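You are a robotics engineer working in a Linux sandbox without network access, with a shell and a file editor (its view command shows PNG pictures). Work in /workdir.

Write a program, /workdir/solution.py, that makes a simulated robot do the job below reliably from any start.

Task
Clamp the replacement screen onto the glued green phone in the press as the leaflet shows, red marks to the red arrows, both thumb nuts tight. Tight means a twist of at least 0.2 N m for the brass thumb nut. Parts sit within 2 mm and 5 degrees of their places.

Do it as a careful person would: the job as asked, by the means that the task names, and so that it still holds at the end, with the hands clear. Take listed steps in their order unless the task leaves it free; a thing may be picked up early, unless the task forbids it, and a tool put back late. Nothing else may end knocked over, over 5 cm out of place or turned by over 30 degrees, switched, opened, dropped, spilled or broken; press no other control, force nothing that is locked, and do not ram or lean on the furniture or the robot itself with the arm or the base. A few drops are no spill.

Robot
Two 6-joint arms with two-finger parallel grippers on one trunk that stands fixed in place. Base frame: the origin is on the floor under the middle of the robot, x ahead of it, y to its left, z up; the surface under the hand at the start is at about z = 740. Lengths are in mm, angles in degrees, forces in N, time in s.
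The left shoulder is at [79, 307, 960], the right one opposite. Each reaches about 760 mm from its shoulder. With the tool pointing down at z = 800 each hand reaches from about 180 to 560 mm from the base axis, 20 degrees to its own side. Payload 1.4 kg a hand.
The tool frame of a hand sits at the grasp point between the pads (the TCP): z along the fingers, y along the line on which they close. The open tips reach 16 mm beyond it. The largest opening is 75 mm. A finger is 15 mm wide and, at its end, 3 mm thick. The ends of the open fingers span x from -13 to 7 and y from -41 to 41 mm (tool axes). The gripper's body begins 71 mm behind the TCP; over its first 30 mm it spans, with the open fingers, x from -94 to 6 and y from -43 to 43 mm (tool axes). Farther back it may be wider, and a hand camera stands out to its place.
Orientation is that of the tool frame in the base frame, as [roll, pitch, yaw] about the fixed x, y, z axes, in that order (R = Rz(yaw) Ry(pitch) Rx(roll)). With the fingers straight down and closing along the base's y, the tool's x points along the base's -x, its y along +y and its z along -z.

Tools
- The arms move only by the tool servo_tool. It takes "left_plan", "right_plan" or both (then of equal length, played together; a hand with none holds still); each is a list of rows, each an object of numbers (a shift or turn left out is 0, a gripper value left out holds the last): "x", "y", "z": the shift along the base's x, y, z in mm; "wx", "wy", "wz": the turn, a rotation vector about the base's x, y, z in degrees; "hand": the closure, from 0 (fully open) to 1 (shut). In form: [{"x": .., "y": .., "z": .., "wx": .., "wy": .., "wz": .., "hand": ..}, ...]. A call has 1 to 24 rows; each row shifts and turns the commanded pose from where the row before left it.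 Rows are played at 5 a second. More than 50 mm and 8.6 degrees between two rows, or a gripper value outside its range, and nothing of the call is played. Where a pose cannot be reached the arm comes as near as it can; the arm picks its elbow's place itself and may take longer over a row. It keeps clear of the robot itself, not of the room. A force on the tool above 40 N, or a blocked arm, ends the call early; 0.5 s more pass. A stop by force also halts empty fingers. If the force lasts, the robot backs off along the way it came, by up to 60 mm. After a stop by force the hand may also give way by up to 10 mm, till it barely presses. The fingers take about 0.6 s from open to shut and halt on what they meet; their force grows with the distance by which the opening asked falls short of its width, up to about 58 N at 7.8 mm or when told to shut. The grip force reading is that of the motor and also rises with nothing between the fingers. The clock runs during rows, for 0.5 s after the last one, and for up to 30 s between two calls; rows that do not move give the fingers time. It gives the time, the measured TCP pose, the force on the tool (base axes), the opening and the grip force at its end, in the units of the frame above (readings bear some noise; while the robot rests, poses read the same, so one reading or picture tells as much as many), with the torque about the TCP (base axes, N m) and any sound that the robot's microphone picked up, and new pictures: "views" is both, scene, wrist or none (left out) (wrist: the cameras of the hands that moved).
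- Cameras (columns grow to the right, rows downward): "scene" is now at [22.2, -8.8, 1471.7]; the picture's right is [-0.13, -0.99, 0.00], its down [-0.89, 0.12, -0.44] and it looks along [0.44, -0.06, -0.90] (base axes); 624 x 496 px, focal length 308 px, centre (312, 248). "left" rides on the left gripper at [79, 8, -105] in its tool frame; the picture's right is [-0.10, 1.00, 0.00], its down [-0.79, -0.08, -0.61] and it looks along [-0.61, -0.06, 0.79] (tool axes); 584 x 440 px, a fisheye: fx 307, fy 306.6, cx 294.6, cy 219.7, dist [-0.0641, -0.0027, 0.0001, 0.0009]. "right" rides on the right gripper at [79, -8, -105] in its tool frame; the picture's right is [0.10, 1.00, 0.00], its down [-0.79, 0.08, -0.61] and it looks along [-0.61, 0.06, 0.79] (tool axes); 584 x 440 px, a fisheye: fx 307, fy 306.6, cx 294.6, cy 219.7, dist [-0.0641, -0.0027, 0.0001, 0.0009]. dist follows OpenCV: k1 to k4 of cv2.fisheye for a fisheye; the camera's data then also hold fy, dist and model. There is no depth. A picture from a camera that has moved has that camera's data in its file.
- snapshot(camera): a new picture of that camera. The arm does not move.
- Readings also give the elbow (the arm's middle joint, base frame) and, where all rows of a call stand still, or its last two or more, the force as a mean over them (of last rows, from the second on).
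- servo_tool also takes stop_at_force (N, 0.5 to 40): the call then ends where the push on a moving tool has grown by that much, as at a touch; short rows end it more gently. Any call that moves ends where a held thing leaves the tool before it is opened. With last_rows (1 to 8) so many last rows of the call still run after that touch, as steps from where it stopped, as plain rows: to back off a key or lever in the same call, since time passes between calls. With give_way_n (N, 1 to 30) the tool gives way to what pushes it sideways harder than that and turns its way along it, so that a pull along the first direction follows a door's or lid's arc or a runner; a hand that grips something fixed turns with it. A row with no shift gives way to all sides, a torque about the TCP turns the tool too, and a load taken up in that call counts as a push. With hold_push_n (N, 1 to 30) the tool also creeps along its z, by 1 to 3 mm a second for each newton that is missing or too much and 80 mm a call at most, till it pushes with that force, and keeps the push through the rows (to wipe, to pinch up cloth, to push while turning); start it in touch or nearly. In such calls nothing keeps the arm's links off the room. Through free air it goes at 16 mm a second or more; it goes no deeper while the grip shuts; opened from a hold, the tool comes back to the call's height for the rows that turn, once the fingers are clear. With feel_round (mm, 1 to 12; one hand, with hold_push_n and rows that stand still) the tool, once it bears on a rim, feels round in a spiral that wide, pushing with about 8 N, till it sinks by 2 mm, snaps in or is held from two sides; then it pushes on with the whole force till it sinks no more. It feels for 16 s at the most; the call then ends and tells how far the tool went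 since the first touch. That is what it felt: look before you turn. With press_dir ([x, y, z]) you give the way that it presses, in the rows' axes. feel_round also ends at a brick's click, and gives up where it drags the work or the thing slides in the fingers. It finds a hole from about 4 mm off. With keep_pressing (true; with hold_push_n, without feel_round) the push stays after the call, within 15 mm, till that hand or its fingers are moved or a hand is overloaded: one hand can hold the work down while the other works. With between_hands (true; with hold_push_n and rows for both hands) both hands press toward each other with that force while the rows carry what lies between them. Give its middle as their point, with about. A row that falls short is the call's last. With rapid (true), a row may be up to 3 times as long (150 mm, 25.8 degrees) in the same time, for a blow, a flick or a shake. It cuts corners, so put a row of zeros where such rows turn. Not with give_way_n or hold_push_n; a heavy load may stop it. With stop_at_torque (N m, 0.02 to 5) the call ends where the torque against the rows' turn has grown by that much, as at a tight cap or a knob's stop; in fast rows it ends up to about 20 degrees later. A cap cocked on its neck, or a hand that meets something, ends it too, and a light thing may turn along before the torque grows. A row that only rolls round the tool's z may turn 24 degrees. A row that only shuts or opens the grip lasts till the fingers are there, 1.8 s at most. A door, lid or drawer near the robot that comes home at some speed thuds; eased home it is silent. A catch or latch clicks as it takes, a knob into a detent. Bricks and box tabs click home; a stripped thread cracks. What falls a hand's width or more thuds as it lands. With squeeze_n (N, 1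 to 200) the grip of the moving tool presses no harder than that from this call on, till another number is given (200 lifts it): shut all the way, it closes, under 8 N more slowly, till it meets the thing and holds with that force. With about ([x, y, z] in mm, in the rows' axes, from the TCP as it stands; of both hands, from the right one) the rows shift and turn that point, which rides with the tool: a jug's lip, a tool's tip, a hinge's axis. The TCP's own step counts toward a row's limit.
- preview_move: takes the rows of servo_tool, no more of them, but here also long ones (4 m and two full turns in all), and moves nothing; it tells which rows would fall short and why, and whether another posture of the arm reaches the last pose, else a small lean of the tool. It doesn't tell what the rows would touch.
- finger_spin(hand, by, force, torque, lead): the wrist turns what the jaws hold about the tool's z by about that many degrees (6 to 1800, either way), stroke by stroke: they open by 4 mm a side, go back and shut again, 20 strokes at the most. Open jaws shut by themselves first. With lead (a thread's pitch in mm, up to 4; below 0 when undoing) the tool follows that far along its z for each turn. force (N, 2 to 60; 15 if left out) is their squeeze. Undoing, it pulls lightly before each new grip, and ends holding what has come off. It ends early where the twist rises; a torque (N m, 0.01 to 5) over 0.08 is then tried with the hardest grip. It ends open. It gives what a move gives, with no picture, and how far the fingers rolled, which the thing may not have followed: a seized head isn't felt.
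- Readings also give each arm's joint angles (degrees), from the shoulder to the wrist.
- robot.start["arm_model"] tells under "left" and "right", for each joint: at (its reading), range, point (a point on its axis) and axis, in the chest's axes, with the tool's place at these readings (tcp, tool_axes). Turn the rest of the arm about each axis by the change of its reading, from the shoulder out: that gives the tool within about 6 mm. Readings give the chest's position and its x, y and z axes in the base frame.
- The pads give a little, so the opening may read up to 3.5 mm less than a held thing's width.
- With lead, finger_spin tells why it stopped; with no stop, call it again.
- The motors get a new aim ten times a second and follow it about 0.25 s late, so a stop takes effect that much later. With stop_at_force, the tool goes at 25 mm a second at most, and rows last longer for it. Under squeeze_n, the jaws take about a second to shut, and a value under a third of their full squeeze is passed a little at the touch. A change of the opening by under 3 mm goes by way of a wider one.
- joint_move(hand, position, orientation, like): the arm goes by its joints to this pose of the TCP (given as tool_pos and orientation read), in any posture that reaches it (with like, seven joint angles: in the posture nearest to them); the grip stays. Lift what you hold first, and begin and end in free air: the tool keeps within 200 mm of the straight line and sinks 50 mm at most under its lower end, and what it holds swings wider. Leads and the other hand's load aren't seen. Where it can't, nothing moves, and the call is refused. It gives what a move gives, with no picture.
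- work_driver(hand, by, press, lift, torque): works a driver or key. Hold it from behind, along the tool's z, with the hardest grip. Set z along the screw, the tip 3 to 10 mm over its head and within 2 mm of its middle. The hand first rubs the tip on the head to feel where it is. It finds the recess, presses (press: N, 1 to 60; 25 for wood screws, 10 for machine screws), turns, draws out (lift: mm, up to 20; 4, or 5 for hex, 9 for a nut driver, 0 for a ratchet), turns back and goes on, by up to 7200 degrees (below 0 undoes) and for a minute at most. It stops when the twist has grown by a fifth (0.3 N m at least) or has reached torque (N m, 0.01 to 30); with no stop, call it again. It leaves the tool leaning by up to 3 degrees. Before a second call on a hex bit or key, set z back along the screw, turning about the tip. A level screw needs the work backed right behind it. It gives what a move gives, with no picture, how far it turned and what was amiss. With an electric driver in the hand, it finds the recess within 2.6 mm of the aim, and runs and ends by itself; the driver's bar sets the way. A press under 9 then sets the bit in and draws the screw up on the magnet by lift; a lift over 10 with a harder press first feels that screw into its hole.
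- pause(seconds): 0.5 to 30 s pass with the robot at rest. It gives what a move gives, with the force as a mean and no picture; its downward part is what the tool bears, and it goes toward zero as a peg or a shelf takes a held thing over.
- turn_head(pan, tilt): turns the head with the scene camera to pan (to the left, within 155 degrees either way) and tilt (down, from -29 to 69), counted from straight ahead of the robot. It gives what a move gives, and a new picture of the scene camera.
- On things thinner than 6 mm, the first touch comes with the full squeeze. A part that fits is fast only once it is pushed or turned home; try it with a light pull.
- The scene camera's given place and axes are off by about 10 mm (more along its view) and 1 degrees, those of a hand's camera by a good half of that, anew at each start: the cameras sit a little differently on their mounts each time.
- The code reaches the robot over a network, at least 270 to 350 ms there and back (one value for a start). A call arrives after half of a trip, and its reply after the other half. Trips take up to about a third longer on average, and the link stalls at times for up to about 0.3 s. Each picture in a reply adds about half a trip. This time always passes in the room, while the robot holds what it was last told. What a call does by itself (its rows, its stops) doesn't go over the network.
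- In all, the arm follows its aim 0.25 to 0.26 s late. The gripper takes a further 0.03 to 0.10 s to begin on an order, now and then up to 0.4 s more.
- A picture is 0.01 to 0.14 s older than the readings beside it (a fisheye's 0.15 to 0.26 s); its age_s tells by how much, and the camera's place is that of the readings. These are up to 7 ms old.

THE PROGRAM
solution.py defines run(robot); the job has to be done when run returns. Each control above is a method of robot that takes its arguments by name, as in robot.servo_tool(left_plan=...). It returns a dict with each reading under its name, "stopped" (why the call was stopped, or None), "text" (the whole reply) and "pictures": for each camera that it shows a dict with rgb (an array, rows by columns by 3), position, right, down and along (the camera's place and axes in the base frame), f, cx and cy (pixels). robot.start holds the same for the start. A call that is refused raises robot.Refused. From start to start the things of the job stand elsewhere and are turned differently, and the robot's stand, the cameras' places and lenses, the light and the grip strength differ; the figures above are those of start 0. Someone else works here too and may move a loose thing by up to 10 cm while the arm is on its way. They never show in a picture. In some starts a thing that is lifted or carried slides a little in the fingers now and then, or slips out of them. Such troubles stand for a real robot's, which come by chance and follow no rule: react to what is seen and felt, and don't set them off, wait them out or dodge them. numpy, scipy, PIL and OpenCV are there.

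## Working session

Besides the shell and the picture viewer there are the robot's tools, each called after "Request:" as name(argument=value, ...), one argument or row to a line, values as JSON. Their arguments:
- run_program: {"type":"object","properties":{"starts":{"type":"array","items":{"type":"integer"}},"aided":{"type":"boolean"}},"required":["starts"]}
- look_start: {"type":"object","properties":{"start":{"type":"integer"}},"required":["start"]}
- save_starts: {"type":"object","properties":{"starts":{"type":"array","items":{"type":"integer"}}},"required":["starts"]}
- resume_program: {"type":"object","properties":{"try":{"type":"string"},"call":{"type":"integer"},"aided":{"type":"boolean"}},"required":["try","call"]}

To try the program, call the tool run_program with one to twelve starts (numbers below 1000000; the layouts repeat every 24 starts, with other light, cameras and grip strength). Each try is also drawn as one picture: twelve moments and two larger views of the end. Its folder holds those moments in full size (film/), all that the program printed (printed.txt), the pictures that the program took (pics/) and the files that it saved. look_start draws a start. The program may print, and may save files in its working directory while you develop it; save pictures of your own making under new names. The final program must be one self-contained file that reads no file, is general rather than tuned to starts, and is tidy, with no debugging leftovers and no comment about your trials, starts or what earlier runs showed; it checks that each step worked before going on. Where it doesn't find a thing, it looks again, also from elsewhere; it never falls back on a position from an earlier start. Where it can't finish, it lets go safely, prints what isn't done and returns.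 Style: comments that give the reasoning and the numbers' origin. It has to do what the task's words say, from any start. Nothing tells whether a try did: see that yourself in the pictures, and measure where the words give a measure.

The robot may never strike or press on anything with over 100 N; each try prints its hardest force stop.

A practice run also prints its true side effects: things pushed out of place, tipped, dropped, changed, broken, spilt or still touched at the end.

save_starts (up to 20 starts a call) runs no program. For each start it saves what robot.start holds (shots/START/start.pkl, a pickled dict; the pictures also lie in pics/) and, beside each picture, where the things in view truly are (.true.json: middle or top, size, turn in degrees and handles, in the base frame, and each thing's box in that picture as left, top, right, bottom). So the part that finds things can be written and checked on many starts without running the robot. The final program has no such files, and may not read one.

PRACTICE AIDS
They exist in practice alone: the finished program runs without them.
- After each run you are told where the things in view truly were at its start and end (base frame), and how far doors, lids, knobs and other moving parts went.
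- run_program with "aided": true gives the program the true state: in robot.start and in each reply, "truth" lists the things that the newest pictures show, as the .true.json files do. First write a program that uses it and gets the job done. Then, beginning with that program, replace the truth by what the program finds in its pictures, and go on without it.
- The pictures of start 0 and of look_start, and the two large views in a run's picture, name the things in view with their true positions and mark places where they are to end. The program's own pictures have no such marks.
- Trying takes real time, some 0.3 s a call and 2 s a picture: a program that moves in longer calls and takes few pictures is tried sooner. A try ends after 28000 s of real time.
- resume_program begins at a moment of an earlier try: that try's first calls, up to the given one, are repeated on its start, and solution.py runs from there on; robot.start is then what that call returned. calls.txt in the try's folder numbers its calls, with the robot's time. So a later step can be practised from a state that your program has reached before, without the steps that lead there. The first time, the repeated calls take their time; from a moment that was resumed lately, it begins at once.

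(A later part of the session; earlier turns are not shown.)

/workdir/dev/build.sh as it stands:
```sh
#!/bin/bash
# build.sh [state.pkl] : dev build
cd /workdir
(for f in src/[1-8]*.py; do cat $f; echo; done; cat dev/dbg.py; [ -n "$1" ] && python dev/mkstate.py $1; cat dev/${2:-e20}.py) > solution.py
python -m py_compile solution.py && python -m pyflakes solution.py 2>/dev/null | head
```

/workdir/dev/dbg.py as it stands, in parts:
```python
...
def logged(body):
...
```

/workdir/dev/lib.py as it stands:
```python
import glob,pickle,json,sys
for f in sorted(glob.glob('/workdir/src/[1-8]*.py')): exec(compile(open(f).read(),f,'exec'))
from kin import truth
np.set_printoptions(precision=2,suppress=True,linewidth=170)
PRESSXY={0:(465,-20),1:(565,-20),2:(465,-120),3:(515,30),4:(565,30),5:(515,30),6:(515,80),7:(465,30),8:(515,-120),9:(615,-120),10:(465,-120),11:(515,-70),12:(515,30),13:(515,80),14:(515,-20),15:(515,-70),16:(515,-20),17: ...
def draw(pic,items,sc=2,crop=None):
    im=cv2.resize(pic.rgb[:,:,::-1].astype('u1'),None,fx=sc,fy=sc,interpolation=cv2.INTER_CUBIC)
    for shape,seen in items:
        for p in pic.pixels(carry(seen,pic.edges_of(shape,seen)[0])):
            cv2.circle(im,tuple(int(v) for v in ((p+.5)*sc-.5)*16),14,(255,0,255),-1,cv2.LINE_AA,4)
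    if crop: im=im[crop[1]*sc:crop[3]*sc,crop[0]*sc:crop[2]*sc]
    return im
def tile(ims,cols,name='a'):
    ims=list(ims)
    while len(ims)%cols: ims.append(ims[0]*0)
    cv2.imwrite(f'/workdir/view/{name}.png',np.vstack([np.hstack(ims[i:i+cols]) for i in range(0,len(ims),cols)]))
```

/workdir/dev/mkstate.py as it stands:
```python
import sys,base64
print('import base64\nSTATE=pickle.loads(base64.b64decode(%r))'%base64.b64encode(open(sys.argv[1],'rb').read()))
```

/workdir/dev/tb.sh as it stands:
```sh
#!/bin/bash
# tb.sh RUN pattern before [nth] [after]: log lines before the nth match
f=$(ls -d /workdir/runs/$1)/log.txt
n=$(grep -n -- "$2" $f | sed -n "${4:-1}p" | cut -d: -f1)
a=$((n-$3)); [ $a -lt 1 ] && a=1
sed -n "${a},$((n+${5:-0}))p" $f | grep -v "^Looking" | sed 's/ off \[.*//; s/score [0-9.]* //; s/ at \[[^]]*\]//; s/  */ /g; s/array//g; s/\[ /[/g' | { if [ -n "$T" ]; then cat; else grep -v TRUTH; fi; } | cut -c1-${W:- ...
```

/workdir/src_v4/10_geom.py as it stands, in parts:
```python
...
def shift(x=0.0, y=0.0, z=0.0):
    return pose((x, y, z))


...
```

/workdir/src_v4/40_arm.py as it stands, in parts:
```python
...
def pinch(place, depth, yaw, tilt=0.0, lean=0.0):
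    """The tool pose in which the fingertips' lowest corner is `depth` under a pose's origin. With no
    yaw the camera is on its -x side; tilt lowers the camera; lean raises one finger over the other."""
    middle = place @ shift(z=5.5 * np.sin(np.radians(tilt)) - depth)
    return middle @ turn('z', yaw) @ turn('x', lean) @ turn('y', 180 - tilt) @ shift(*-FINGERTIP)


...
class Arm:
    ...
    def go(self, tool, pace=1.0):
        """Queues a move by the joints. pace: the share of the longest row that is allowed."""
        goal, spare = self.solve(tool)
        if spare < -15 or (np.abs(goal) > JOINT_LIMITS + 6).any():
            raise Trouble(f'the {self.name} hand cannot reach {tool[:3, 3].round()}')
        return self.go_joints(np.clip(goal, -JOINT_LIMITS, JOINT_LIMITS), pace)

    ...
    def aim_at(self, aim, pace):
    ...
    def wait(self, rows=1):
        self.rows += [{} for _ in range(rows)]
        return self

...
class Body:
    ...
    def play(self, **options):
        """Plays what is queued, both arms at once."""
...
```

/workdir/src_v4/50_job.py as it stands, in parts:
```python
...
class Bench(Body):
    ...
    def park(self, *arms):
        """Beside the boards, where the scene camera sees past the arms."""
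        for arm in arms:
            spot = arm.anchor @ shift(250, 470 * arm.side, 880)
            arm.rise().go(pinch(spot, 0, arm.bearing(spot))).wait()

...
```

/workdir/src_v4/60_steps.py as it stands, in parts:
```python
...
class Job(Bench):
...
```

```bash
cd /workdir && T=1 dev/tb.sh 035_start10 "would not go" 62 1 2 | cut -c1-200; for s in 0 1 2 3 4 5 6 8 9 10 11 12; do grep -h "^misfit\|^RESULT" runs/035_start$s/log.txt | grep -B1 "RESULT \(screen\|pad\)" | grep -v "^--" | sed 's/\] [0-9].*/]/; s/  */ /g' | paste - -; done | sort -t$'\t' -k2
```

```text
 see#315 r plate share 0.86 hits 126 vs guess [0.08 0.1 1.04 -0.72 0.09 0.11]
RESULT plate [0.08 0.1 1.04 -0.72 0.09 0.11]
 TRUTH inspect phone 404,-73,758 -90 t0; screen 404,-72,760 -90 t0; pad 405,-72,764 -90 t0; plate 405,-72,771 -89 t0; nut 266,-356,747 10 t0; nut 755,-369,747 40 t0; base 405,-72,765 -90 t0; grey 481,
 TRUTH lay phone 404,-73,758 -90 t0; screen 404,-72,760 -90 t0; pad 405,-72,764 -90 t0; plate 405,-72,771 -89 t0; nut 266,-356,747 10 t0; nut 755,-369,747 40 t0; base 405,-72,765 -90 t0; grey 481,145,
== put_nut_on ['right'] call 315 t 599.6
== pick_nut ['right', [276.0, -343.0, 755.0], 0] call 315 t 599.6
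 see#318 r nut share 0.97 hits 34 vs guess [-8.12 2.12 -0. 0. -0.01 -0. ]
 see#320 r nut share 0.70 hits 25 vs guess [-0.63 0.32 -0.03 -0.01 -0.01 0. ]
 settle in 6 calls, to call 326 [0.47 -0.36 0.79 0.08 0.36 -0.1 ]
 TRUTH pick_nut phone 404,-73,758 -90 t0; screen 404,-72,760 -90 t0; pad 405,-72,764 -90 t0; plate 405,-72,771 -89 t0; nut 266,-356,748 10 t0; nut 755,-369,747 40 t0; black 433,-425,747 -90 t0; base 4
 see#329 r nut's top share 0.73 hits 16 vs guess [-1. -0.06 -0.01 -0. 0.01 0. ]
 see#329 r plate's rim share 0.84 hits 60 vs guess [-1.73 -4.9 -0.11 -0.12 -0.1 0.2 ]
 see#329 r stud share 0.83 hits 15 vs guess [1.28 0.29 0. -0. 0. -0. ]
 settle in 4 calls, to call 333 [-0.25 -0.44 -1.15 -0.11 0.25 -0.09]
 see#335 r nut's top share 0.59 hits 13 vs guess [0.08 0.3 0. -0.02 -0. -0. ]
 see#335 r plate's rim share 0.73 hits 72 vs guess [0.08 1.27 -0.11 -0.19 0.11 0.23]
hop 11.785922533928556 [-7.47 -3.1 ] [-2.3 -0.1] [1.7 0.4 5. ]
 settle in 7 calls, to call 342 [0.44 0. 0.44 0.31 0.24 0.13]
 see#344 r nut's top share 0.55 hits 12 vs guess [-0.08 0.03 -0. 0. 0. 0. ]
 see#344 r plate's rim share 0.70 hits 58 vs guess [2.61 0.07 -0.16 -0.08 -0.22 0.27]
hop 4.107162996101692 [2.5 4.13] [7.73 7.11] [-0.2 -0.2 7.9]
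 settle in 7 calls, to call 351 [1.02 1.06 0.5 0.69 -0.1 0.18]
 see#353 r nut's top share 0.55 hits 12 vs guess [-0.07 0.05 -0. -0. -0. 0. ]
 see#353 r plate's rim share 0.60 hits 52 vs guess [-1.15 -0.19 -0.2 -0.1 -0.32 -0.29]
hop 3.8049766922325716 [1.6 0.97] [6.84 3.89] [-0.6 0.5 8.6]
 settle in 7 calls, to call 360 [0.54 -0.91 -2.34 -0.32 0.65 -0.1 ]
 see#362 r nut's top share 0.55 hits 12 vs guess [0.03 0.04 0. 0. -0.01 -0. ]
 see#362 r plate's rim share 0.79 hits 63 vs guess [-0.93 0.07 -0.19 -0.14 -0.24 -0.47]
hop 3.597620289788324 [4.48 -0.17] [9.72 2.75] [-1. 0.4 7.2]
 settle in 5 calls, to call 367 [0.2 -0.28 0.73 0.26 0.09 0.2 ]
 see#369 r nut's top share 0.55 hits 12 vs guess [0. 0.06 -0. -0. -0. 0. ]
 see#369 r plate's rim share 0.73 hits 60 vs guess [1.61 -0.58 -0.08 -0.08 -0.11 -0.21]
hop 3.678628576127153 [3.49 0.85] [8.8 3.83] [-0.6 0.9 7.6]
 settle in 7 calls, to call 376 [0.68 -0.06 -0.81 -0.29 -0.13 -0.06]
 see#378 r nut's top share 0.59 hits 13 vs guess [-0.15 -0.41 -0. 0.01 -0.01 0. ]
 see#378 r plate's rim share 0.72 hits 69 vs guess [-0.42 1.13 -0.16 -0.14 -0.11 0.74]
hop 3.7220421989727583 [-3.8 -2.87] [1.43 -0.01] [-1.4 0.3 8.1]
 settle in 7 calls, to call 385 [0.02 -0.33 -1.36 -0.7 0.29 0.12]
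 see#387 r nut's top share 0.59 hits 13 vs guess [0.11 -0.14 0. 0.01 -0.01 -0. ]
 see#387 r plate's rim share 0.79 hits 65 vs guess [-0.41 0.07 -0.19 -0.12 -0.27 -0.4 ]
hop 3.819330448050664 [3.76 0.63] [9.06 3.53] [-2.2 -0.2 7. ]
 settle in 4 calls, to call 391 [0.01 -0.1 -0.76 -0.27 0.11 -0.05]
 see#393 r nut's top share 0.55 hits 12 vs guess [0.1 -0.04 -0. -0. 0. 0. ]
 see#393 r plate's rim share 0.77 hits 76 vs guess [0.33 0.78 -0.08 -0.21 0.17 0.17]
hop 11.60597375366308 [-7.56 -3.04] [-2.36 -0.09] [1.4 0.3 4.9]
 settle in 7 calls, to call 400 [-0.52 -0.61 -1.46 -0.51 0.96 -0.06]
 see#402 r nut's top share 0.55 hits 12 vs guess [-0.04 0.09 -0. 0. -0. 0. ]
 see#402 r plate's rim share 0.78 hits 55 vs guess [-0.22 -0.29 -0.17 -0.12 -0.27 -0.38]
hop 3.8710280029836213 [5.38 1.52] [10.44 4.35] [-1.9 -0.4 6.9]
 settle in 6 calls, to call 408 [-0.25 -0.04 1.36 0.05 0.13 0.01]
 see#410 r nut's top share 0.59 hits 13 vs guess [0.01 0.08 -0. 0. -0. 0. ]
 see#410 r plate's rim share 0.77 hits 63 vs guess [-0.26 -0.78 -0.16 -0.11 -0.21 0.81]
hop 3.8016020373798938 [2.7 2.58] [7.93 5.54] [-2. -1.2 5.9]
 settle in 3 calls, to call 413 [0.01 -0.44 0.25 -0.61 0.38 0.09]
 see#415 r nut's top share 0.55 hits 12 vs guess [-0.04 0.07 -0. -0. -0. 0. ]
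 see#415 r plate's rim share 0.71 hits 62 vs guess [0.94 0.72 -0.12 -0.07 -0.05 -0.3 ]
hop 3.630175279269565 [-0.99 0.58] [4.2 3.5] [-0.3 0.9 7.3]
 settle in 5 calls, to call 420 [0.47 0.32 0.17 0.08 0.1 0.24]
 see#422 r nut's top share 0.59 hits 13 vs guess [-0.01 -0.15 -0. 0.01 -0. 0. ]
 see#422 r plate's rim share 0.71 hits 70 vs guess [-0.53 -0.34 -0.16 -0.22 0. -0.2 ]
hop 11.759213017837283 [-7.37 -3.21] [-2.2 -0.3] [-0.8 0. 3.7]
 TRUTH put_nut_on phone 404,-73,758 -90 t0; screen 404,-72,760 -90 t0; pad 404,-72,764 -90 t0; plate 404,-72,771 -89 t0; nut 405,-150,789 52 t0; nut 755,-369,747 40 t0; base 405,-72,765 -90 t0; black 
TROUBLE call 422 a nut would not go onto its stud | work put_nut_on slip_nut_on
== free_hands [] call 422 t 793.6
misfit [ 0.28 -0.14 1.86 0.2 -0.03 0.12]	RESULT pad [-0.09 -0.25 -0.89 0.18 0.2 0.1 ]
misfit [ 0.15 0.53 2.5 0.9 -0.08 -0.06]	RESULT pad [-0.2 0.4 -1.09 0.21 0.21 -0.15]
misfit [-0.21 -0.18 0.64 0.64 -0.41 -0.21]	RESULT pad [-0.41 -0.31 -0.78 -0.02 -0.07 -0.13]
misfit [ 0.02 -0.41 2.68 0.31 0.24 0.02]	RESULT pad [-0.45 -0.37 -1.2 -0.12 0.55 -0.14]
misfit [-0.06 -0.27 0.04 1.24 0.23 0.09]	RESULT pad [-0.51 -0.2 -1.11 -0.15 -0.1 0.15]
misfit [-0.12 -0.15 4.77 0.22 -0.44 -0. ]	RESULT pad [-0.58 -0.14 -1.08 -0.09 0.09 -0.03]
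misfit [-0.3 -0.35 1.28 0.69 -0.46 -0.03]	RESULT pad [-0.68 -0.43 -1.33 0.29 0.3 -0.03]
misfit [-0.38 -0.3 2.58 0.63 0.49 0.16]	RESULT pad [-0.73 -0.13 -0.95 0.21 -0.03 0. ]
misfit [ 0.19 0.03 4.46 0.1 0.1 -0.05]	RESULT screen [ 0.11 0.44 -0.02 0.01 -0.04 0.17]
misfit [ 0.13 0.18 4.01 0.03 0.07 -0.11]	RESULT screen [-0.12 0.65 -0.02 0.01 -0.04 0.55]
misfit [ 0.1 -0.58 3.88 -0.2 0.44 -0.01]	RESULT screen [-0.14 -0.23 -0.03 0.01 -0.05 0.52]
misfit [ 0.1 -0.22 3.78 0.37 0.06 0.13]	RESULT screen [-0.16 1.04 -0.02 0.01 -0.04 0.43]
misfit [ 0.56 -0.26 4.65 0.01 0.26 0. ]	RESULT screen [-0.36 0.87 -0.01 -0. -0.02 0.27]
misfit [-0.56 -0.1 4.72 -0.02 0.12 0.24]	RESULT screen [-0.42 0.5 -0.02 0.01 -0.04 -0.27]
misfit [ 0.25 0.78 5.29 0.3 -0.12 0.06]	RESULT screen [-0.6 -0.22 -0.02 0.02 -0.04 0.41]
misfit [ 0.27 0.57 3.53 -0.38 -0.53 -0.05]	RESULT screen [-0.68 0.95 -0.03 0.01 -0.05 0.39]
```

```bash
cd /workdir && for s in 1 2 5 8 10 12; do echo "--- $s"; f=runs/035_start$s/log.txt; for n in $(grep -n "TROUBLE.*left the tool" $f | cut -d: -f1); do head -$n $f | grep "TRUTH pick" | tail -1 | cut -c1-330;  head -$n $f | grep "^== \(pick\|place\|set\)" | tail -1; sed -n "${n}p" $f | cut -c1-80; tail -n +$n $f | grep -m1 "TRUTH survey" | cut -c1-330; done; done; for s in 0 1 2 3 4 5 6 8 9 10 11 12; do head -c 300 runs/035_start$s/printed.txt | head -0; done
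```

```text
--- 1
  TRUTH pick_nut phone 467,-9,758 -89 t0; screen 468,-8,760 -89 t0; pad 467,-9,765 -90 t0; plate 659,-350,757 -100 t0; nut 399,-198,748 -81 t0; nut 382,-411,747 89 t0; base 467,-9,765 -89 t0; black 576,-336,747 -100 t0; grey  529,304,746 -70 t0
== set_down ['right', [498.0, -321.0, 761.0]] call 145 t 240.4
TROUBLE call 147 a move ended early (stopped in row 18 (right hand): the held th
  TRUTH survey phone 467,-9,758 -89 t0; screen 468,-8,760 -89 t0; pad 467,-9,765 -90 t0; plate 659,-350,757 -100 t0; nut 494,-315,753 -132 t0; nut 382,-411,747 89 t0; grey  529,304,746 -70 t0; black 576,-336,747 -100 t0
--- 2
  TRUTH pick_nut phone 405,-69,758 -87 t0; screen 406,-69,760 -87 t0; pad 412,-69,764 -87 t0; plate 406,-69,771 -87 t0; nut 307,-428,754 73 t0; nut 585,-456,747 -159 t0; black 403,-443,747 -101 t0; base 405,-69,765 -87 t0; grey  495,155,746 -79 t0
== pick_nut ['right', [337.0, -425.0, 761.0], 0] call 161 t 291.6
TROUBLE call 170 a move ended early (stopped in row 13 (right hand): the held th
  TRUTH survey phone 405,-69,758 -87 t0; screen 406,-69,760 -87 t0; pad 412,-69,764 -87 t0; plate 406,-69,771 -87 t0; nut 307,-428,753 74 t0; nut 585,-456,747 -159 t0; black 403,-443,747 -101 t0; grey  495,155,746 -79 t0
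--- 5
--- 8
  TRUTH pick_part phone 428,-33,758 -87 t0; screen 540,173,755 -125 t0; pad 450,-442,756 -82 t0; plate 538,-430,757 -82 t0; nut 335,-89,747 -75 t0; nut 632,-384,747 -91 t0; grey  498,202,746 -125 t0; base 428,-33,765 -87 t0; black 454,-441,747 -82 t0; carton 850,470,777 -87 t0
== place_part ['left', 'screen'] call 84 t 146.8
TROUBLE call 86 a move ended early (stopped in row 14 (left hand): the held thin
  TRUTH survey phone 428,-33,758 -87 t0; screen 500,49,750 -65 t10; pad 450,-442,756 -82 t0; plate 538,-430,757 -82 t0; nut 335,-89,747 -75 t0; nut 632,-384,747 -91 t0; black 454,-441,747 -82 t0; grey  498,202,746 -125 t0
--- 10
  TRUTH pick_part phone 435,142,757 -86 t0; screen 531,149,754 -86 t0; pad 429,-425,756 -90 t0; plate 517,-425,757 -90 t0; nut 266,-356,747 10 t0; nut 755,-369,747 40 t0; grey  481,145,746 -86 t0; base 405,-72,765 -90 t0; black 433,-425,747 -90 t0
== place_part ['left', 'phone'] call 36 t 77.0
TROUBLE call 38 a move ended early (stopped in row 8 (left hand): the held thing
  TRUTH survey phone 434,142,757 -85 t0; screen 531,149,754 -86 t0; pad 429,-425,756 -90 t0; plate 517,-425,757 -90 t0; nut 266,-356,747 10 t0; nut 755,-369,747 40 t0; black 433,-425,747 -90 t0; grey  481,145,746 -86 t0; base 405,-72,765 -90 t0
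--- 12
  TRUTH pick_part phone 458,5,758 -90 t0; screen 458,5,760 -90 t0; pad 457,4,765 -90 t0; plate 536,-254,757 -89 t0; nut 651,-134,747 48 t0; nut 391,-109,747 -13 t0; black 454,-256,747 -89 t0; base 457,5,765 -90 t0; grey  550,292,746 -125 t0; carton 860,-500,770 -87 t0
== place_part ['right', 'plate'] call 143 t 268.6
TROUBLE call 145 a move ended early (stopped in row 14 (right hand): the held th
  TRUTH survey phone 457,5,758 -90 t0; screen 457,5,760 -89 t0; pad 456,4,765 -89 t0; plate 397,0,754 -90 t22; nut 651,-134,747 48 t0; nut 391,-109,747 -13 t0; black 454,-256,747 -89 t0; grey  550,292,746 -125 t0
```

```bash
cd /workdir && T=1 W=150 dev/tb.sh 035_start2 "RESULT plate" 42 1 1; T=1 W=150 dev/tb.sh 035_start12 "TROUBLE" 14 1 1;  T=1 W=150 dev/tb.sh 035_start12 "TROUBLE" 24 3 1
```

```text
 see#129 r pad share 0.94 hits 79 vs guess [0. -0.09 -0. 0.12 -0.03 -0.01]
 see#129 r press share 0.95 hits 129 vs guess [0.98 1.12 0.49 -0.21 0.37 -0.24]
misfit [-0.57 -1.5 1.04 0.38 -0.55 0.17] 1.7643696659789119 [1.3 1.9 -0.4]
 settle in 4 calls, to call 133 [-0.07 0.37 -0.75 -0.09 -0.61 -0.12]
 see#134 r pad share 0.94 hits 79 vs guess [-0.03 -0.1 -0.08 -0.04 0.06 -0.04]
 see#134 r press share 0.90 hits 112 vs guess [0.43 0.28 0.13 -0.01 0.22 -0.12]
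misfit [-0.91 -0.37 1.04 0.57 -0.33 -0.03] 0.9970056446351749 [-0.1 0.2 -1.4]
 settle in 2 calls, to call 136 [-0.31 -0.26 -0.91 -0.35 -0.59 0.03]
 see#137 r pad share 0.92 hits 78 vs guess [0. -0.1 0.01 0.03 -0. -0. ]
 see#137 r press share 0.91 hits 116 vs guess [0.48 -0.07 -0.19 -0.13 0.04 0.06]
misfit [-0.3 -0.35 1.28 0.69 -0.46 -0.03] 0.4931709103347734 [-1.7 -0.6 -0.7]
 TRUTH place_part phone 405,-69,758 -87 t0; screen 405,-69,760 -87 t0; pad 405,-69,766 -87 t1; plate 485,-459,757 -101 t0; nut 308,-428,753 73 t0; nut
== inspect ['right', 'pad'] call 137 t 245.0
 see#139 r press share 0.96 hits 174 vs guess [0.02 0.02 0.09 -0.22 -0.22 0.08]
 see#139 r pad share 0.99 hits 97 vs guess [-0.68 -0.43 -1.33 0.29 0.3 -0.03]
RESULT pad [-0.68 -0.43 -1.33 0.29 0.3 -0.03]
 TRUTH inspect phone 405,-69,758 -87 t0; screen 405,-69,760 -87 t0; pad 405,-69,765 -87 t0; plate 485,-459,757 -101 t0; nut 308,-428,753 73 t0; nut 58
 TRUTH lay phone 405,-69,758 -87 t0; screen 405,-69,760 -87 t0; pad 405,-69,765 -87 t0; plate 485,-459,757 -101 t0; nut 308,-428,753 73 t0; nut 585,-4
== lay ['plate'] call 139 t 248.4
== pick_part ['right', 'plate', 8] call 139 t 248.4
 see#141 r plate share 1.00 hits 145 vs guess [-0.79 3.63 -4.2 -0.82 0.06 3.38]
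 see#143 r plate share 0.98 hits 145 vs guess [-1.47 0.8 0.51 -0.04 -0.29 0.3 ]
 settle in 1 calls, to call 144 [0.01 -0.76 0.47 0.08 -0.07 0.03]
 TRUTH pick_part phone 405,-69,758 -87 t0; screen 405,-69,760 -87 t0; pad 405,-69,765 -87 t0; plate 484,-459,757 -101 t0; nut 308,-428,753 73 t0; nut 
== place_part ['right', 'plate'] call 145 t 261.4
 see#147 r plate share 0.92 hits 112 vs guess [-0.44 0.04 1.59 -0.57 -0.57 -0.08]
 see#147 r press share 1.00 hits 53 vs guess [-1.86 -0.02 2.71 1.29 -0.3 0.18]
 see#149 r plate share 0.92 hits 111 vs guess [0.03 0.04 0.15 0.21 -0.08 0.02]
 see#149 r press share 0.98 hits 47 vs guess [-0.26 -0.19 0.25 0.46 -0.44 0.12]
 settle in 5 calls, to call 154 [-0.21 0.13 -0.04 -0.12 0. 0.08]
 see#155 r plate share 0.93 hits 113 vs guess [-0.09 0.01 -0.05 0.03 0.1 0.01]
 see#155 r press share 1.00 hits 53 vs guess [0.21 0.48 -0.07 0.52 -0.52 -0.02]
misfit [-0.05 -0.26 25.98 -0.51 0.5 0.1 ] 0.4147145313324241 [1.3 0.6 -2.1]
 settle in 2 calls, to call 157 [-0.16 -0.96 -1.86 -0.04 -0.07 0.06]
 see#158 r plate share 0.91 hits 108 vs guess [0.01 0. 0.08 0.01 0.04 0.01]
 see#158 r press share 0.96 hits 64 vs guess [0.46 -0.03 0.4 0.08 0.13 0.07]
lowered [0.39 -0.23 15.32 -0.01 -0.13 -0. ] 15.526109528720148 [0.7 0.6 -2.8]
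 settle in 1 calls, to call 159 [-1.21 0.69 0.64 0.04 0.01 0.16]
 TRUTH place_part phone 405,-69,758 -87 t0; screen 405,-69,760 -87 t0; pad 405,-69,764 -87 t0; plate 404,-69,773 -86 t1; nut 308,-428,753 73 t0; nut 5
== inspect ['right', 'plate'] call 159 t 288.5
 see#161 r press share 0.97 hits 142 vs guess [-0.59 -0.54 0.07 -0.58 0.17 -0.03]
 see#161 r plate share 0.89 hits 130 vs guess [0.93 0.67 0.72 -0.4 0.18 -0.08]
RESULT plate [0.93 0.67 0.72 -0.4 0.18 -0.08]
 TRUTH inspect phone 405,-69,758 -87 t0; screen 406,-69,760 -87 t0; pad 412,-69,764 -87 t0; plate 406,-69,771 -87 t0; nut 308,-428,753 73 t0; nut 585,
RESULT pad [-0.09 -0.25 -0.89 0.18 0.2 0.1 ]
 TRUTH inspect phone 458,5,758 -90 t0; screen 458,5,760 -90 t0; pad 457,4,765 -90 t0; plate 538,-254,757 -89 t0; nut 651,-134,747 48 t0; nut 391,-109,
 TRUTH lay phone 458,5,758 -90 t0; screen 458,5,760 -90 t0; pad 457,4,765 -90 t0; plate 538,-254,757 -89 t0; nut 651,-134,747 48 t0; nut 391,-109,747 
== lay ['plate'] call 116 t 207.0
== pick_part ['right', 'plate', 8] call 116 t 207.0
 see#118 r plate share 1.00 hits 133 vs guess [-0.26 0.53 -1.77 0.13 0.29 0.29]
 see#120 r plate share 0.98 hits 134 vs guess [-0.65 -0.31 0.09 0.28 -0.1 0.1 ]
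 settle in 3 calls, to call 123 [-0.52 1.37 -0.05 0.16 -0.24 -0.02]
 TRUTH pick_part phone 458,5,758 -90 t0; screen 458,5,760 -90 t0; pad 457,4,765 -90 t0; plate 538,-254,757 -89 t0; nut 651,-134,747 48 t0; nut 391,-10
== place_part ['right', 'plate'] call 124 t 221.3
 see#126 r plate share 0.92 hits 107 vs guess [-1.1 -0.01 1.09 -0.3 -0.18 0. ]
 see#126 r press share 1.00 hits 31 vs guess [-1.67 -0.42 1.2 0.75 -0.48 -0.01]
 TRUTH place_part phone 458,5,758 -90 t0; screen 458,5,760 -90 t0; pad 457,4,765 -90 t0; plate 456,4,811 -89 t1; nut 651,-134,747 48 t0; nut 391,-109,
 TRUTH lay phone 458,5,758 -90 t0; screen 458,5,760 -90 t0; pad 457,4,765 -90 t0; plate 456,4,811 -89 t1; nut 651,-134,747 48 t0; nut 391,-109,747 -13
TROUBLE call 126 the press is not where it was expected | work lay place_part misfit see_press see
 !call 144 servo_tool stopped in row 14 (right hand): the held thing left the tool; the commanded pose is now the measured one ['stopped in row 14 (ri
 TRUTH place_part phone 457,5,758 -90 t0; screen 457,5,760 -89 t0; pad 456,4,765 -89 t0; plate 397,0,754 -90 t22; nut 651,-134,747 48 t0; nut 391,-109
 TRUTH lay phone 457,5,758 -90 t0; screen 457,5,760 -89 t0; pad 456,4,765 -89 t0; plate 397,0,754 -90 t22; nut 651,-134,747 48 t0; nut 391,-109,747 -1
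TROUBLE call 145 a move ended early (stopped in row 14 (right hand): the held thing left the tool; the commanded pose is now the measured one) | work 
== free_hands [] call 145 t 273.6
 TRUTH free_hands phone 457,5,758 -90 t0; screen 457,5,760 -89 t0; pad 456,4,765 -89 t0; plate 397,0,754 -90 t22; nut 651,-134,747 48 t0; nut 391,-109
== orient [] call 146 t 279.0
== survey [] call 146 t 279.0
 TRUTH survey phone 457,5,758 -90 t0; screen 457,5,760 -89 t0; pad 456,4,765 -89 t0; plate 397,0,754 -90 t22; nut 651,-134,747 48 t0; nut 391,-109,747
 see#149 l press share 0.68 hits 179 vs guess [6.18 1.54 0.42 0.13 0.01 -1.13]
 see#150 r press share 0.67 hits 172 vs guess [7.89 1.55 0.49 -0.36 -0.24 0.7 ]
 TRUTH orient phone 457,5,758 -90 t0; screen 457,5,760 -89 t0; pad 456,4,765 -89 t0; plate 397,0,754 -90 t22; nut 651,-134,747 48 t0; nut 391,-109,747
== lay ['plate'] call 150 t 287.6
== pick_part ['right', 'plate', 8] call 150 t 287.6
 see#152 r plate share 0.86 hits 132 vs guess [-3.56 4.96 -3.65 19.21 1.31 -1.11]
 see#154 r plate share 0.96 hits 135 vs guess [-1.25 1.91 2.6 2.83 -1.07 0.5 ]
 settle in 7 calls, to call 161 [0.19 0.69 1.75 -0.2 0.07 -0. ]
 TRUTH pick_part phone 457,5,758 -90 t0; screen 458,5,760 -90 t0; pad 462,4,765 -91 t0; plate 405,1,757 -90 t24; nut 651,-134,747 48 t0; nut 391,-109,
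== place_part ['right', 'plate'] call 162 t 311.8
 see#164 r plate share 0.85 hits 99 vs guess [-0.34 0.03 -1.94 1.39 0.1 -0.42]
 see#164 r press share 0.82 hits 28 vs guess [9.58 2.49 1.25 0.3 -0.23 -0.38]
 TRUTH place_part phone 457,5,758 -90 t0; screen 458,5,760 -90 t0; pad 462,4,765 -91 t0; plate 459,5,810 -89 t1; nut 651,-134,747 48 t0; nut 391,-109,
 TRUTH lay phone 457,5,758 -90 t0; screen 458,5,760 -90 t0; pad 462,4,765 -91 t0; plate 459,5,810 -89 t1; nut 651,-134,747 48 t0; nut 391,-109,747 -13
TROUBLE call 164 the press is not where it was expected | work lay place_part misfit see_press see
```

```bash
cd /workdir && grep -h "out of reach" runs/035_start*/log.txt | grep '!call' | cut -c1-420; T=1 W=190 dev/tb.sh 035_start11 "TROUBLE" 6 2 40 | grep -v "^ TRUTH \(survey\|free\|orient\)"; T=1 W=190 dev/tb.sh 035_start2 "TROUBLE" 6 2 12 | grep -v "^ TRUTH \(survey\|free\|orient\)";  W=190 dev/tb.sh 035_start2 "TROUBLE" 16 6 12
```

```text
  !call 548 servo_tool None ['left hand out of reach, approached as far as the arm can: row 16 (row 16: the arm would meet the other arm; short by 9.0 mm and 1.0 degrees)']
  !call 173 servo_tool None ['left hand out of reach, approached as far as the arm can: row 18 (row 18: the arm would meet the other arm; short by 4.0 mm and 0.0 degrees)']
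  !call 173 servo_tool None ["right hand out of reach, approached as far as the arm can: row 1 (row 1: the arm can't take that pose from this posture; short by 0.0 mm and 5.0 degrees)", 'stops so far: 2']
 TRUTH clamp phone 450,-41,758 -90 t0; screen 450,-41,760 -90 t0; pad 449,-42,764 -91 t0; plate 449,-42,771 -90 t0; nut 449,-120,783 -162 t0; nut 450,36,783 -91 t0; base 450,-42,765 -90 t0; 
== tidy_up [] call 547 t 1146.2
== slide_press [[500.0, -55.0, 754.0]] call 547 t 1146.2
 !call 548 servo_tool None ['left hand out of reach, approached as far as the arm can: row 16 (row 16: the arm would meet the other arm; short by 9.0 mm and 1.0 degrees)']
 TRUTH slide_press phone 450,-41,758 -90 t0; screen 450,-41,760 -91 t0; pad 449,-42,764 -91 t0; plate 449,-42,771 -90 t0; nut 449,-120,783 -162 t0; nut 450,36,783 -91 t0; base 450,-42,765 -9
 TRUTH tidy_up phone 450,-41,758 -90 t0; screen 450,-41,760 -91 t0; pad 449,-42,764 -91 t0; plate 449,-42,771 -90 t0; nut 449,-120,783 -162 t0; nut 450,36,783 -91 t0; base 450,-42,765 -90 t0
TROUBLE call 550 a move ended early (out of reach) | work tidy_up slide_press look play
== free_hands [] call 550 t 1152.5
== orient [] call 551 t 1157.6
== survey [] call 551 t 1157.6
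 see#554 l plate's rim share 0.15 hits 16 vs guess [-13.98 -17.5 0.01 0.02 0.01 -1.3 ]
TROUBLE call 554 the plate's rim is not where it was expected | work orient see_press see
== free_hands [] call 554 t 1166.0
== orient [] call 555 t 1172.0
== survey [] call 555 t 1172.0
 see#558 l plate's rim share 0.62 hits 80 vs guess [1.32 -7.86 -0.22 -0.49 0.17 -10.38]
 see#559 r plate's rim share 0.56 hits 50 vs guess [9.78 -10.7 0.06 0. 0.16 1. ]
== tidy_up [] call 559 t 1179.1
== slide_press [[501.0, -53.0, 754.0]] call 559 t 1179.1
 see#561 l plate's rim share 0.81 hits 98 vs guess [1.75 1.73 -0.03 0.08 0.01 -0.88]
 see#562 r plate's rim share 0.39 hits 49 vs guess [2.42 0.92 0.34 0.46 0.47 1.06]
 TRUTH slide_press phone 450,-41,758 -90 t0; screen 450,-41,760 -91 t0; pad 449,-42,764 -91 t0; plate 449,-42,771 -90 t0; nut 449,-120,783 -162 t0; nut 450,36,783 -91 t0; base 450,-42,765 -9
 TRUTH tidy_up phone 450,-41,758 -90 t0; screen 450,-41,760 -91 t0; pad 449,-42,764 -91 t0; plate 449,-42,771 -90 t0; nut 449,-120,783 -162 t0; nut 450,36,783 -91 t0; base 450,-42,765 -90 t0
TROUBLE call 562 the plate's rim is not where it was expected | work tidy_up slide_press see_press see
== free_hands [] call 562 t 1182.5
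== orient [] call 563 t 1188.8
== survey [] call 563 t 1188.8
 see#566 l plate's rim share 0.42 hits 56 vs guess [-11.65 9.52 -0.08 -0.4 -0.2 -1.16]
 see#567 r plate's rim share 0.42 hits 56 vs guess [-5.04 10.85 0.13 0.31 0.08 2.06]
== tidy_up [] call 567 t 1196.2
== slide_press [[500.0, -56.0, 754.0]] call 567 t 1196.2
 see#569 l plate's rim share 0.80 hits 96 vs guess [4.91 2.04 -0.06 0.02 0.05 -1.11]
 see#570 r plate's rim share 0.35 hits 44 vs guess [-0.7 0.75 0.13 0.01 0.46 2.48]
 TRUTH slide_press phone 450,-41,758 -90 t0; screen 450,-41,760 -91 t0; pad 449,-42,764 -91 t0; plate 449,-42,771 -90 t0; nut 449,-120,783 -162 t0; nut 450,36,783 -91 t0; base 450,-42,765 -9
 TRUTH tidy_up phone 450,-41,758 -90 t0; screen 450,-41,760 -91 t0; pad 449,-42,764 -91 t0; plate 449,-42,771 -90 t0; nut 449,-120,783 -162 t0; nut 450,36,783 -91 t0; base 450,-42,765 -90 t0
== orient [] call 171 t 314.9
== survey [] call 171 t 314.9
 !call 173 servo_tool None ['left hand out of reach, approached as far as the arm can: row 18 (row 18: the arm would meet the other arm; short by 4.0 mm and 0.0 degrees)']
TROUBLE call 175 a move ended early (out of reach) | work orient look play
== free_hands [] call 175 t 324.7
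== orient [] call 176 t 328.6
== survey [] call 176 t 328.6
 see#179 l plate's rim share 0.61 hits 78 vs guess [2.94 0.47 -0.36 -0.59 0.44 -3.72]
 see#180 r plate's rim share 0.38 hits 50 vs guess [6.29 -4.72 -0.42 -0.6 -0.58 4.83]
TROUBLE call 180 the plate's rim is not where it was expected | work orient see_press see
== free_hands [] call 180 t 336.1
 see#617 r nut's top share 0.87 hits 26 vs guess [-0.37 -0.38 -0.03 -0. 0. 0. ]
 settle in 0 calls, to call 618 [1.1 -1.1 1.74 -0.41 0.32 -0.04]
 6:0.43/3.5 turns 6.17 right [-3. -2.9 0.7] 26.3
== tighten_nut ['left', 90] call 620 t 1289.4
 see#624 l nut's top share 0.90 hits 27 vs guess [-0.07 -0.02 -0.02 0. 0.02 0. ]
 settle in 0 calls, to call 625 [1.87 0.15 2.12 -0.33 -0.18 -0.02]
 6:0.29/2.7 12:0.36/3.4 18:0.52/3.6 turns 6.20 left [-4.1 2.4 0.2] 26.0
== tidy_up [] call 629 t 1312.6
== slide_press [[470.0, -104.0, 754.0]] call 629 t 1312.6
 see#631 l plate's rim share 0.70 hits 82 vs guess [0.96 -3.29 -0.08 -0.05 0.03 -5.14]
 see#632 r plate's rim share 0.37 hits 49 vs guess [5.4 -2.82 0.02 -0.19 0.34 6.81]
TROUBLE call 632 the plate's rim is not where it was expected | work tidy_up slide_press see_press see
== free_hands [] call 632 t 1318.1
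== orient [] call 633 t 1324.3
== survey [] call 633 t 1324.3
 see#636 l plate's rim share 0.45 hits 59 vs guess [-1.86 -4.03 -0.27 -0.55 0.17 -2.55]
 see#637 r plate's rim share 0.39 hits 51 vs guess [6.85 -5.44 -0.05 -0.12 -0.09 8.44]
TROUBLE call 637 the plate's rim is not where it was expected | work orient see_press see
== free_hands [] call 637 t 1332.0
```

```bash
cd /workdir && python dev/ov.py 035_start11 1 3 - 1 554 558 559 561 562 570 && cp view/a.png view/b.png && python dev/ov.py 035_start2 1 3 - 1 179 180 631 632 636 637
```

```text
(no output)
```

View /workdir/view/b.png

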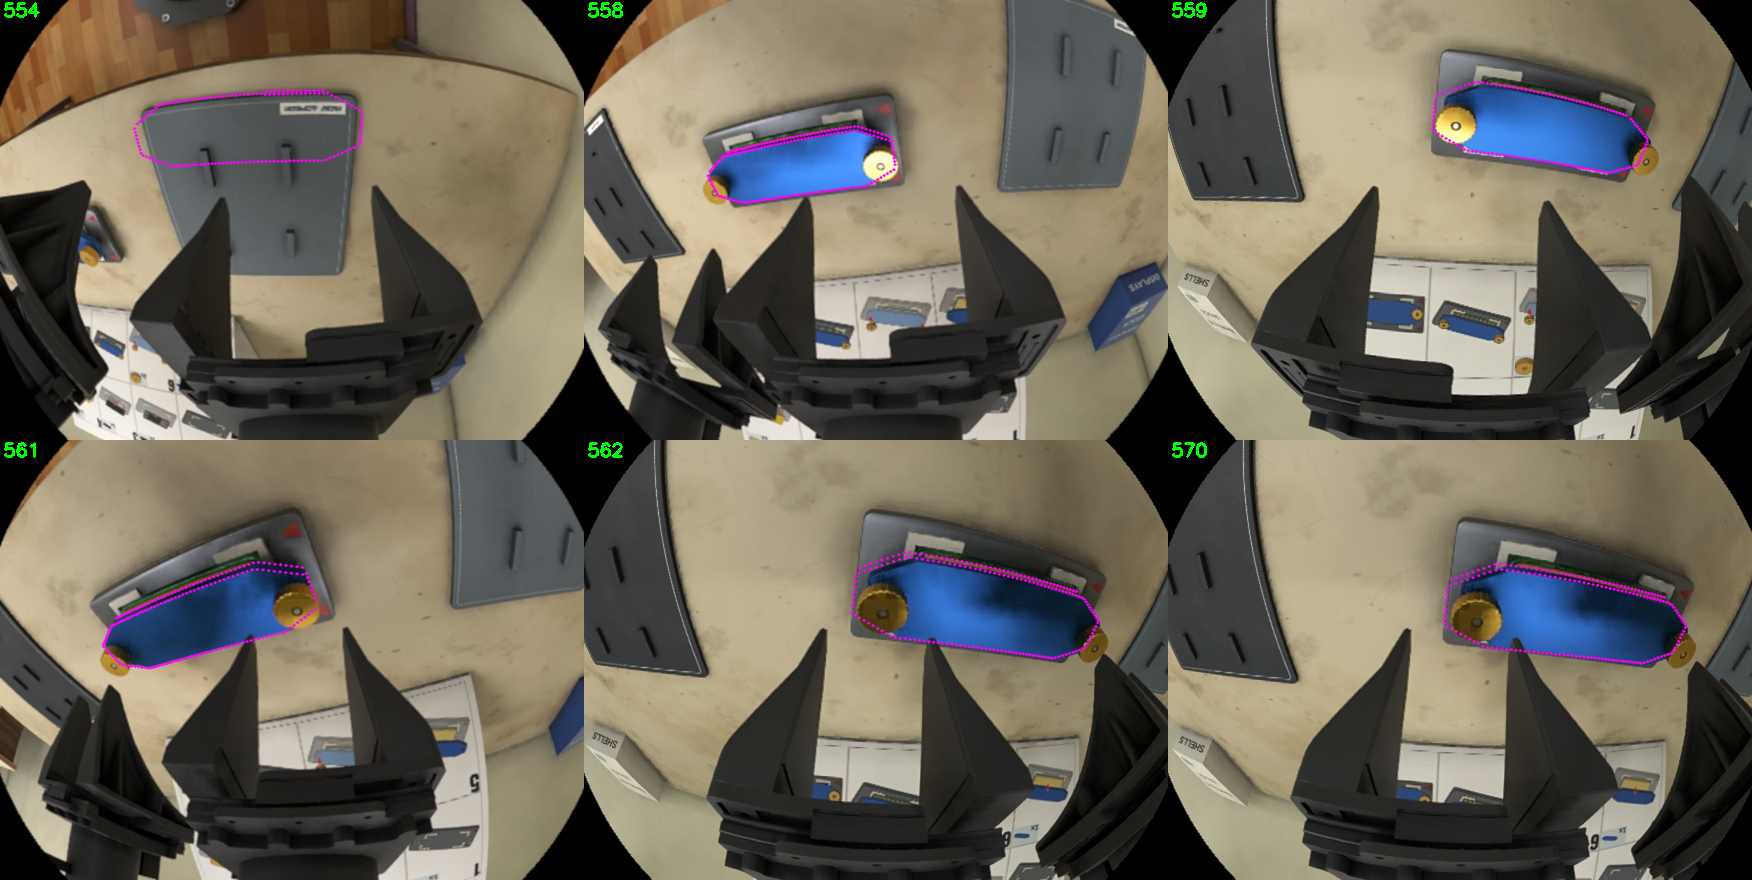

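View /workdir/view/a.png

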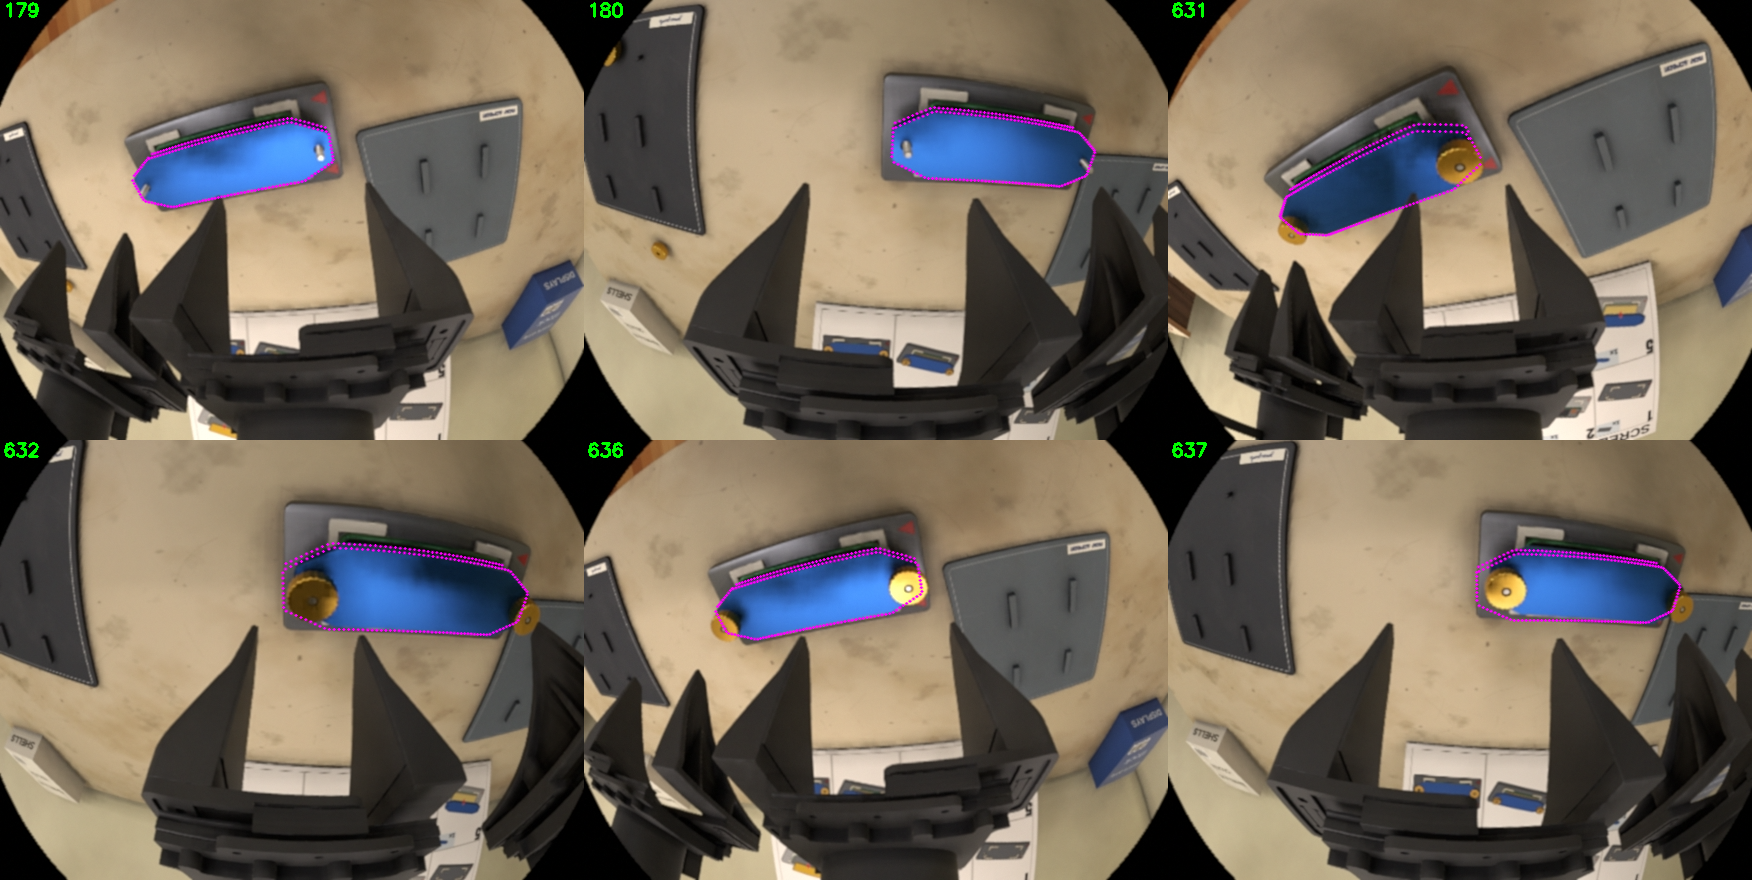

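```bash
cd /workdir && cat > dev/e23.py <<'EOF'
def run(robot):
    def body(r):
        j=Job(r);D=[]
        j.park(*j.arms);j.play()
        for a,d in zip(j.arms,(400,400)):
            spot=shift(60+d,300*a.side,830)
            a.go(pinch(spot,0,40*a.side,12)).wait(2)
        j.play()
        rs=np.random.RandomState(0);m=np.array([1,0,0,1,1,1.]);L=np.array([.22,0,0,.3,.38,.35])
        for i in range(168):
            S=i%7;rec=[]
            for a in j.arms:
                s=rs.choice([-1,1],6)*m;step=s*rs.uniform(.1,.3,6);q=np.where(m>0,a.joints,a.aim);g=q+step;rec.append((step,a.joints,a.aim))
                seq=[[g+s*L],[q-s*(L+.5),g+s*L],[q-s*(L+.5)]*2+[g+s*L],[q-s*(L+.8)]*2+[g+s*(L-.6),g+s*(L-.3),g+s*L],[g+s*(L+.3),g],
                     [g+s*L*v for v in (2.2,-1.9,1.6,-1.3,1,-.7,0)],[g+s*L*v for v in (2,-1.6,1.2,0)]][S]
                for x in seq: a.aim_at(x,1)
                a.wait(2)
            j.play()
            D.append((S,rec,[a.joints for a in j.arms]))
        pickle.dump(D,open('D.pkl','wb'))
    logged(body)(robot)
EOF
dev/build.sh "" e23
```

```text
(no output)
```

Request:
run_program(
  starts=[5,11,8],
  aided=true,
)

```text
start 5: the program ran to its end; ended at 328 s after 170 calls; force stops 0; side effects: none; picture: runs/037_start5/film.png
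truly, at the start (base frame, mm): glued green phone middle [493.0, 303.0, 757.0], turned -121.0 degrees; replacement screen middle [575.0, 253.0, 754.0], turned -121.0 degrees; yellow rubber pad middle [536.0, -227.0, 756.0], turned -84.0 degrees; blue pressure plate middle [624.0, -219.0, 757.0], turned -84.0 degrees; brass thumb nut middle [364.0, -331.0, 747.0], turned -52.0 degrees; brass thumb nut middle [367.0, -156.0, 747.0], turned 17.0 degrees; screen press base middle [515.0, 30.0, 765.0], turned -90.0 degrees; grey screen board middle [533.0, 279.0, 746.0], turned -121.0 degrees; black press board middle [540.0, -227.0, 747.0], turned -84.0 degrees
truly, at the end (base frame, mm): glued green phone middle [493.0, 303.0, 757.0], turned -121.0 degrees; replacement screen middle [575.0, 253.0, 754.0], turned -121.0 degrees; yellow rubber pad middle [536.0, -227.0, 756.0], turned -84.0 degrees; blue pressure plate middle [624.0, -219.0, 757.0], turned -84.0 degrees; brass thumb nut middle [364.0, -331.0, 747.0], turned -52.0 degrees; brass thumb nut middle [367.0, -156.0, 747.0], turned 17.0 degrees; grey screen board middle [533.0, 279.0, 746.0], turned -121.0 degrees; black press board middle [540.0, -227.0, 747.0], turned -84.0 degrees; screen press base middle [515.0, 30.0, 765.0], turned -90.0 degrees; press leaflet middle [846.0, 107.0, 873.0], turned -90.0 degrees; white stock carton middle [860.0, -500.0, 770.0], turned -87.0 degrees
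ok

start 11: the program ran to its end; ended at 337 s after 170 calls; force stops 0; side effects: none; picture: runs/037_start11/film.png
truly, at the start (base frame, mm): glued green phone middle [373.0, 253.0, 757.0], turned -93.0 degrees; replacement screen middle [469.0, 248.0, 754.0], turned -93.0 degrees; yellow rubber pad middle [441.0, -392.0, 756.0], turned -86.0 degrees; blue pressure plate middle [529.0, -386.0, 757.0], turned -86.0 degrees; brass thumb nut middle [359.0, -114.0, 747.0], turned -97.0 degrees; brass thumb nut middle [711.0, -317.0, 747.0], turned -79.0 degrees; black press board middle [445.0, -392.0, 747.0], turned -86.0 degrees; screen press base middle [515.0, -70.0, 765.0], turned -90.0 degrees; grey screen board middle [419.0, 250.0, 746.0], turned -93.0 degrees; press leaflet middle [733.0, -24.0, 873.0], turned -87.0 degrees
truly, at the end (base frame, mm): glued green phone middle [373.0, 253.0, 757.0], turned -93.0 degrees; replacement screen middle [469.0, 248.0, 754.0], turned -93.0 degrees; yellow rubber pad middle [441.0, -392.0, 756.0], turned -86.0 degrees; blue pressure plate middle [529.0, -386.0, 757.0], turned -86.0 degrees; brass thumb nut middle [359.0, -114.0, 747.0], turned -97.0 degrees; brass thumb nut middle [711.0, -317.0, 747.0], turned -79.0 degrees; grey screen board middle [419.0, 250.0, 746.0], turned -93.0 degrees; black press board middle [445.0, -392.0, 747.0], turned -86.0 degrees; screen press base middle [515.0, -70.0, 765.0], turned -90.0 degrees; press leaflet middle [733.0, -24.0, 873.0], turned -87.0 degrees
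ok

start 8: the program ran to its end; ended at 332 s after 170 calls; force stops 0; side effects: none; picture: runs/037_start8/film.png
truly, at the start (base frame, mm): glued green phone middle [461.0, 229.0, 757.0], turned -125.0 degrees; replacement screen middle [539.0, 173.0, 754.0], turned -125.0 degrees; yellow rubber pad middle [450.0, -442.0, 756.0], turned -82.0 degrees; blue pressure plate middle [538.0, -430.0, 757.0], turned -82.0 degrees; brass thumb nut middle [335.0, -89.0, 747.0], turned -75.0 degrees; brass thumb nut middle [632.0, -384.0, 747.0], turned -91.0 degrees; black press board middle [454.0, -441.0, 747.0], turned -82.0 degrees; grey screen board middle [498.0, 202.0, 746.0], turned -125.0 degrees
truly, at the end (base frame, mm): glued green phone middle [461.0, 229.0, 757.0], turned -125.0 degrees; replacement screen middle [539.0, 173.0, 754.0], turned -125.0 degrees; yellow rubber pad middle [450.0, -442.0, 756.0], turned -82.0 degrees; blue pressure plate middle [538.0, -430.0, 757.0], turned -82.0 degrees; brass thumb nut middle [335.0, -89.0, 747.0], turned -75.0 degrees; brass thumb nut middle [632.0, -384.0, 747.0], turned -91.0 degrees; grey screen board middle [498.0, 202.0, 746.0], turned -125.0 degrees; black press board middle [454.0, -441.0, 747.0], turned -82.0 degrees; screen press base middle [515.0, -120.0, 765.0], turned -90.0 degrees
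ok
```

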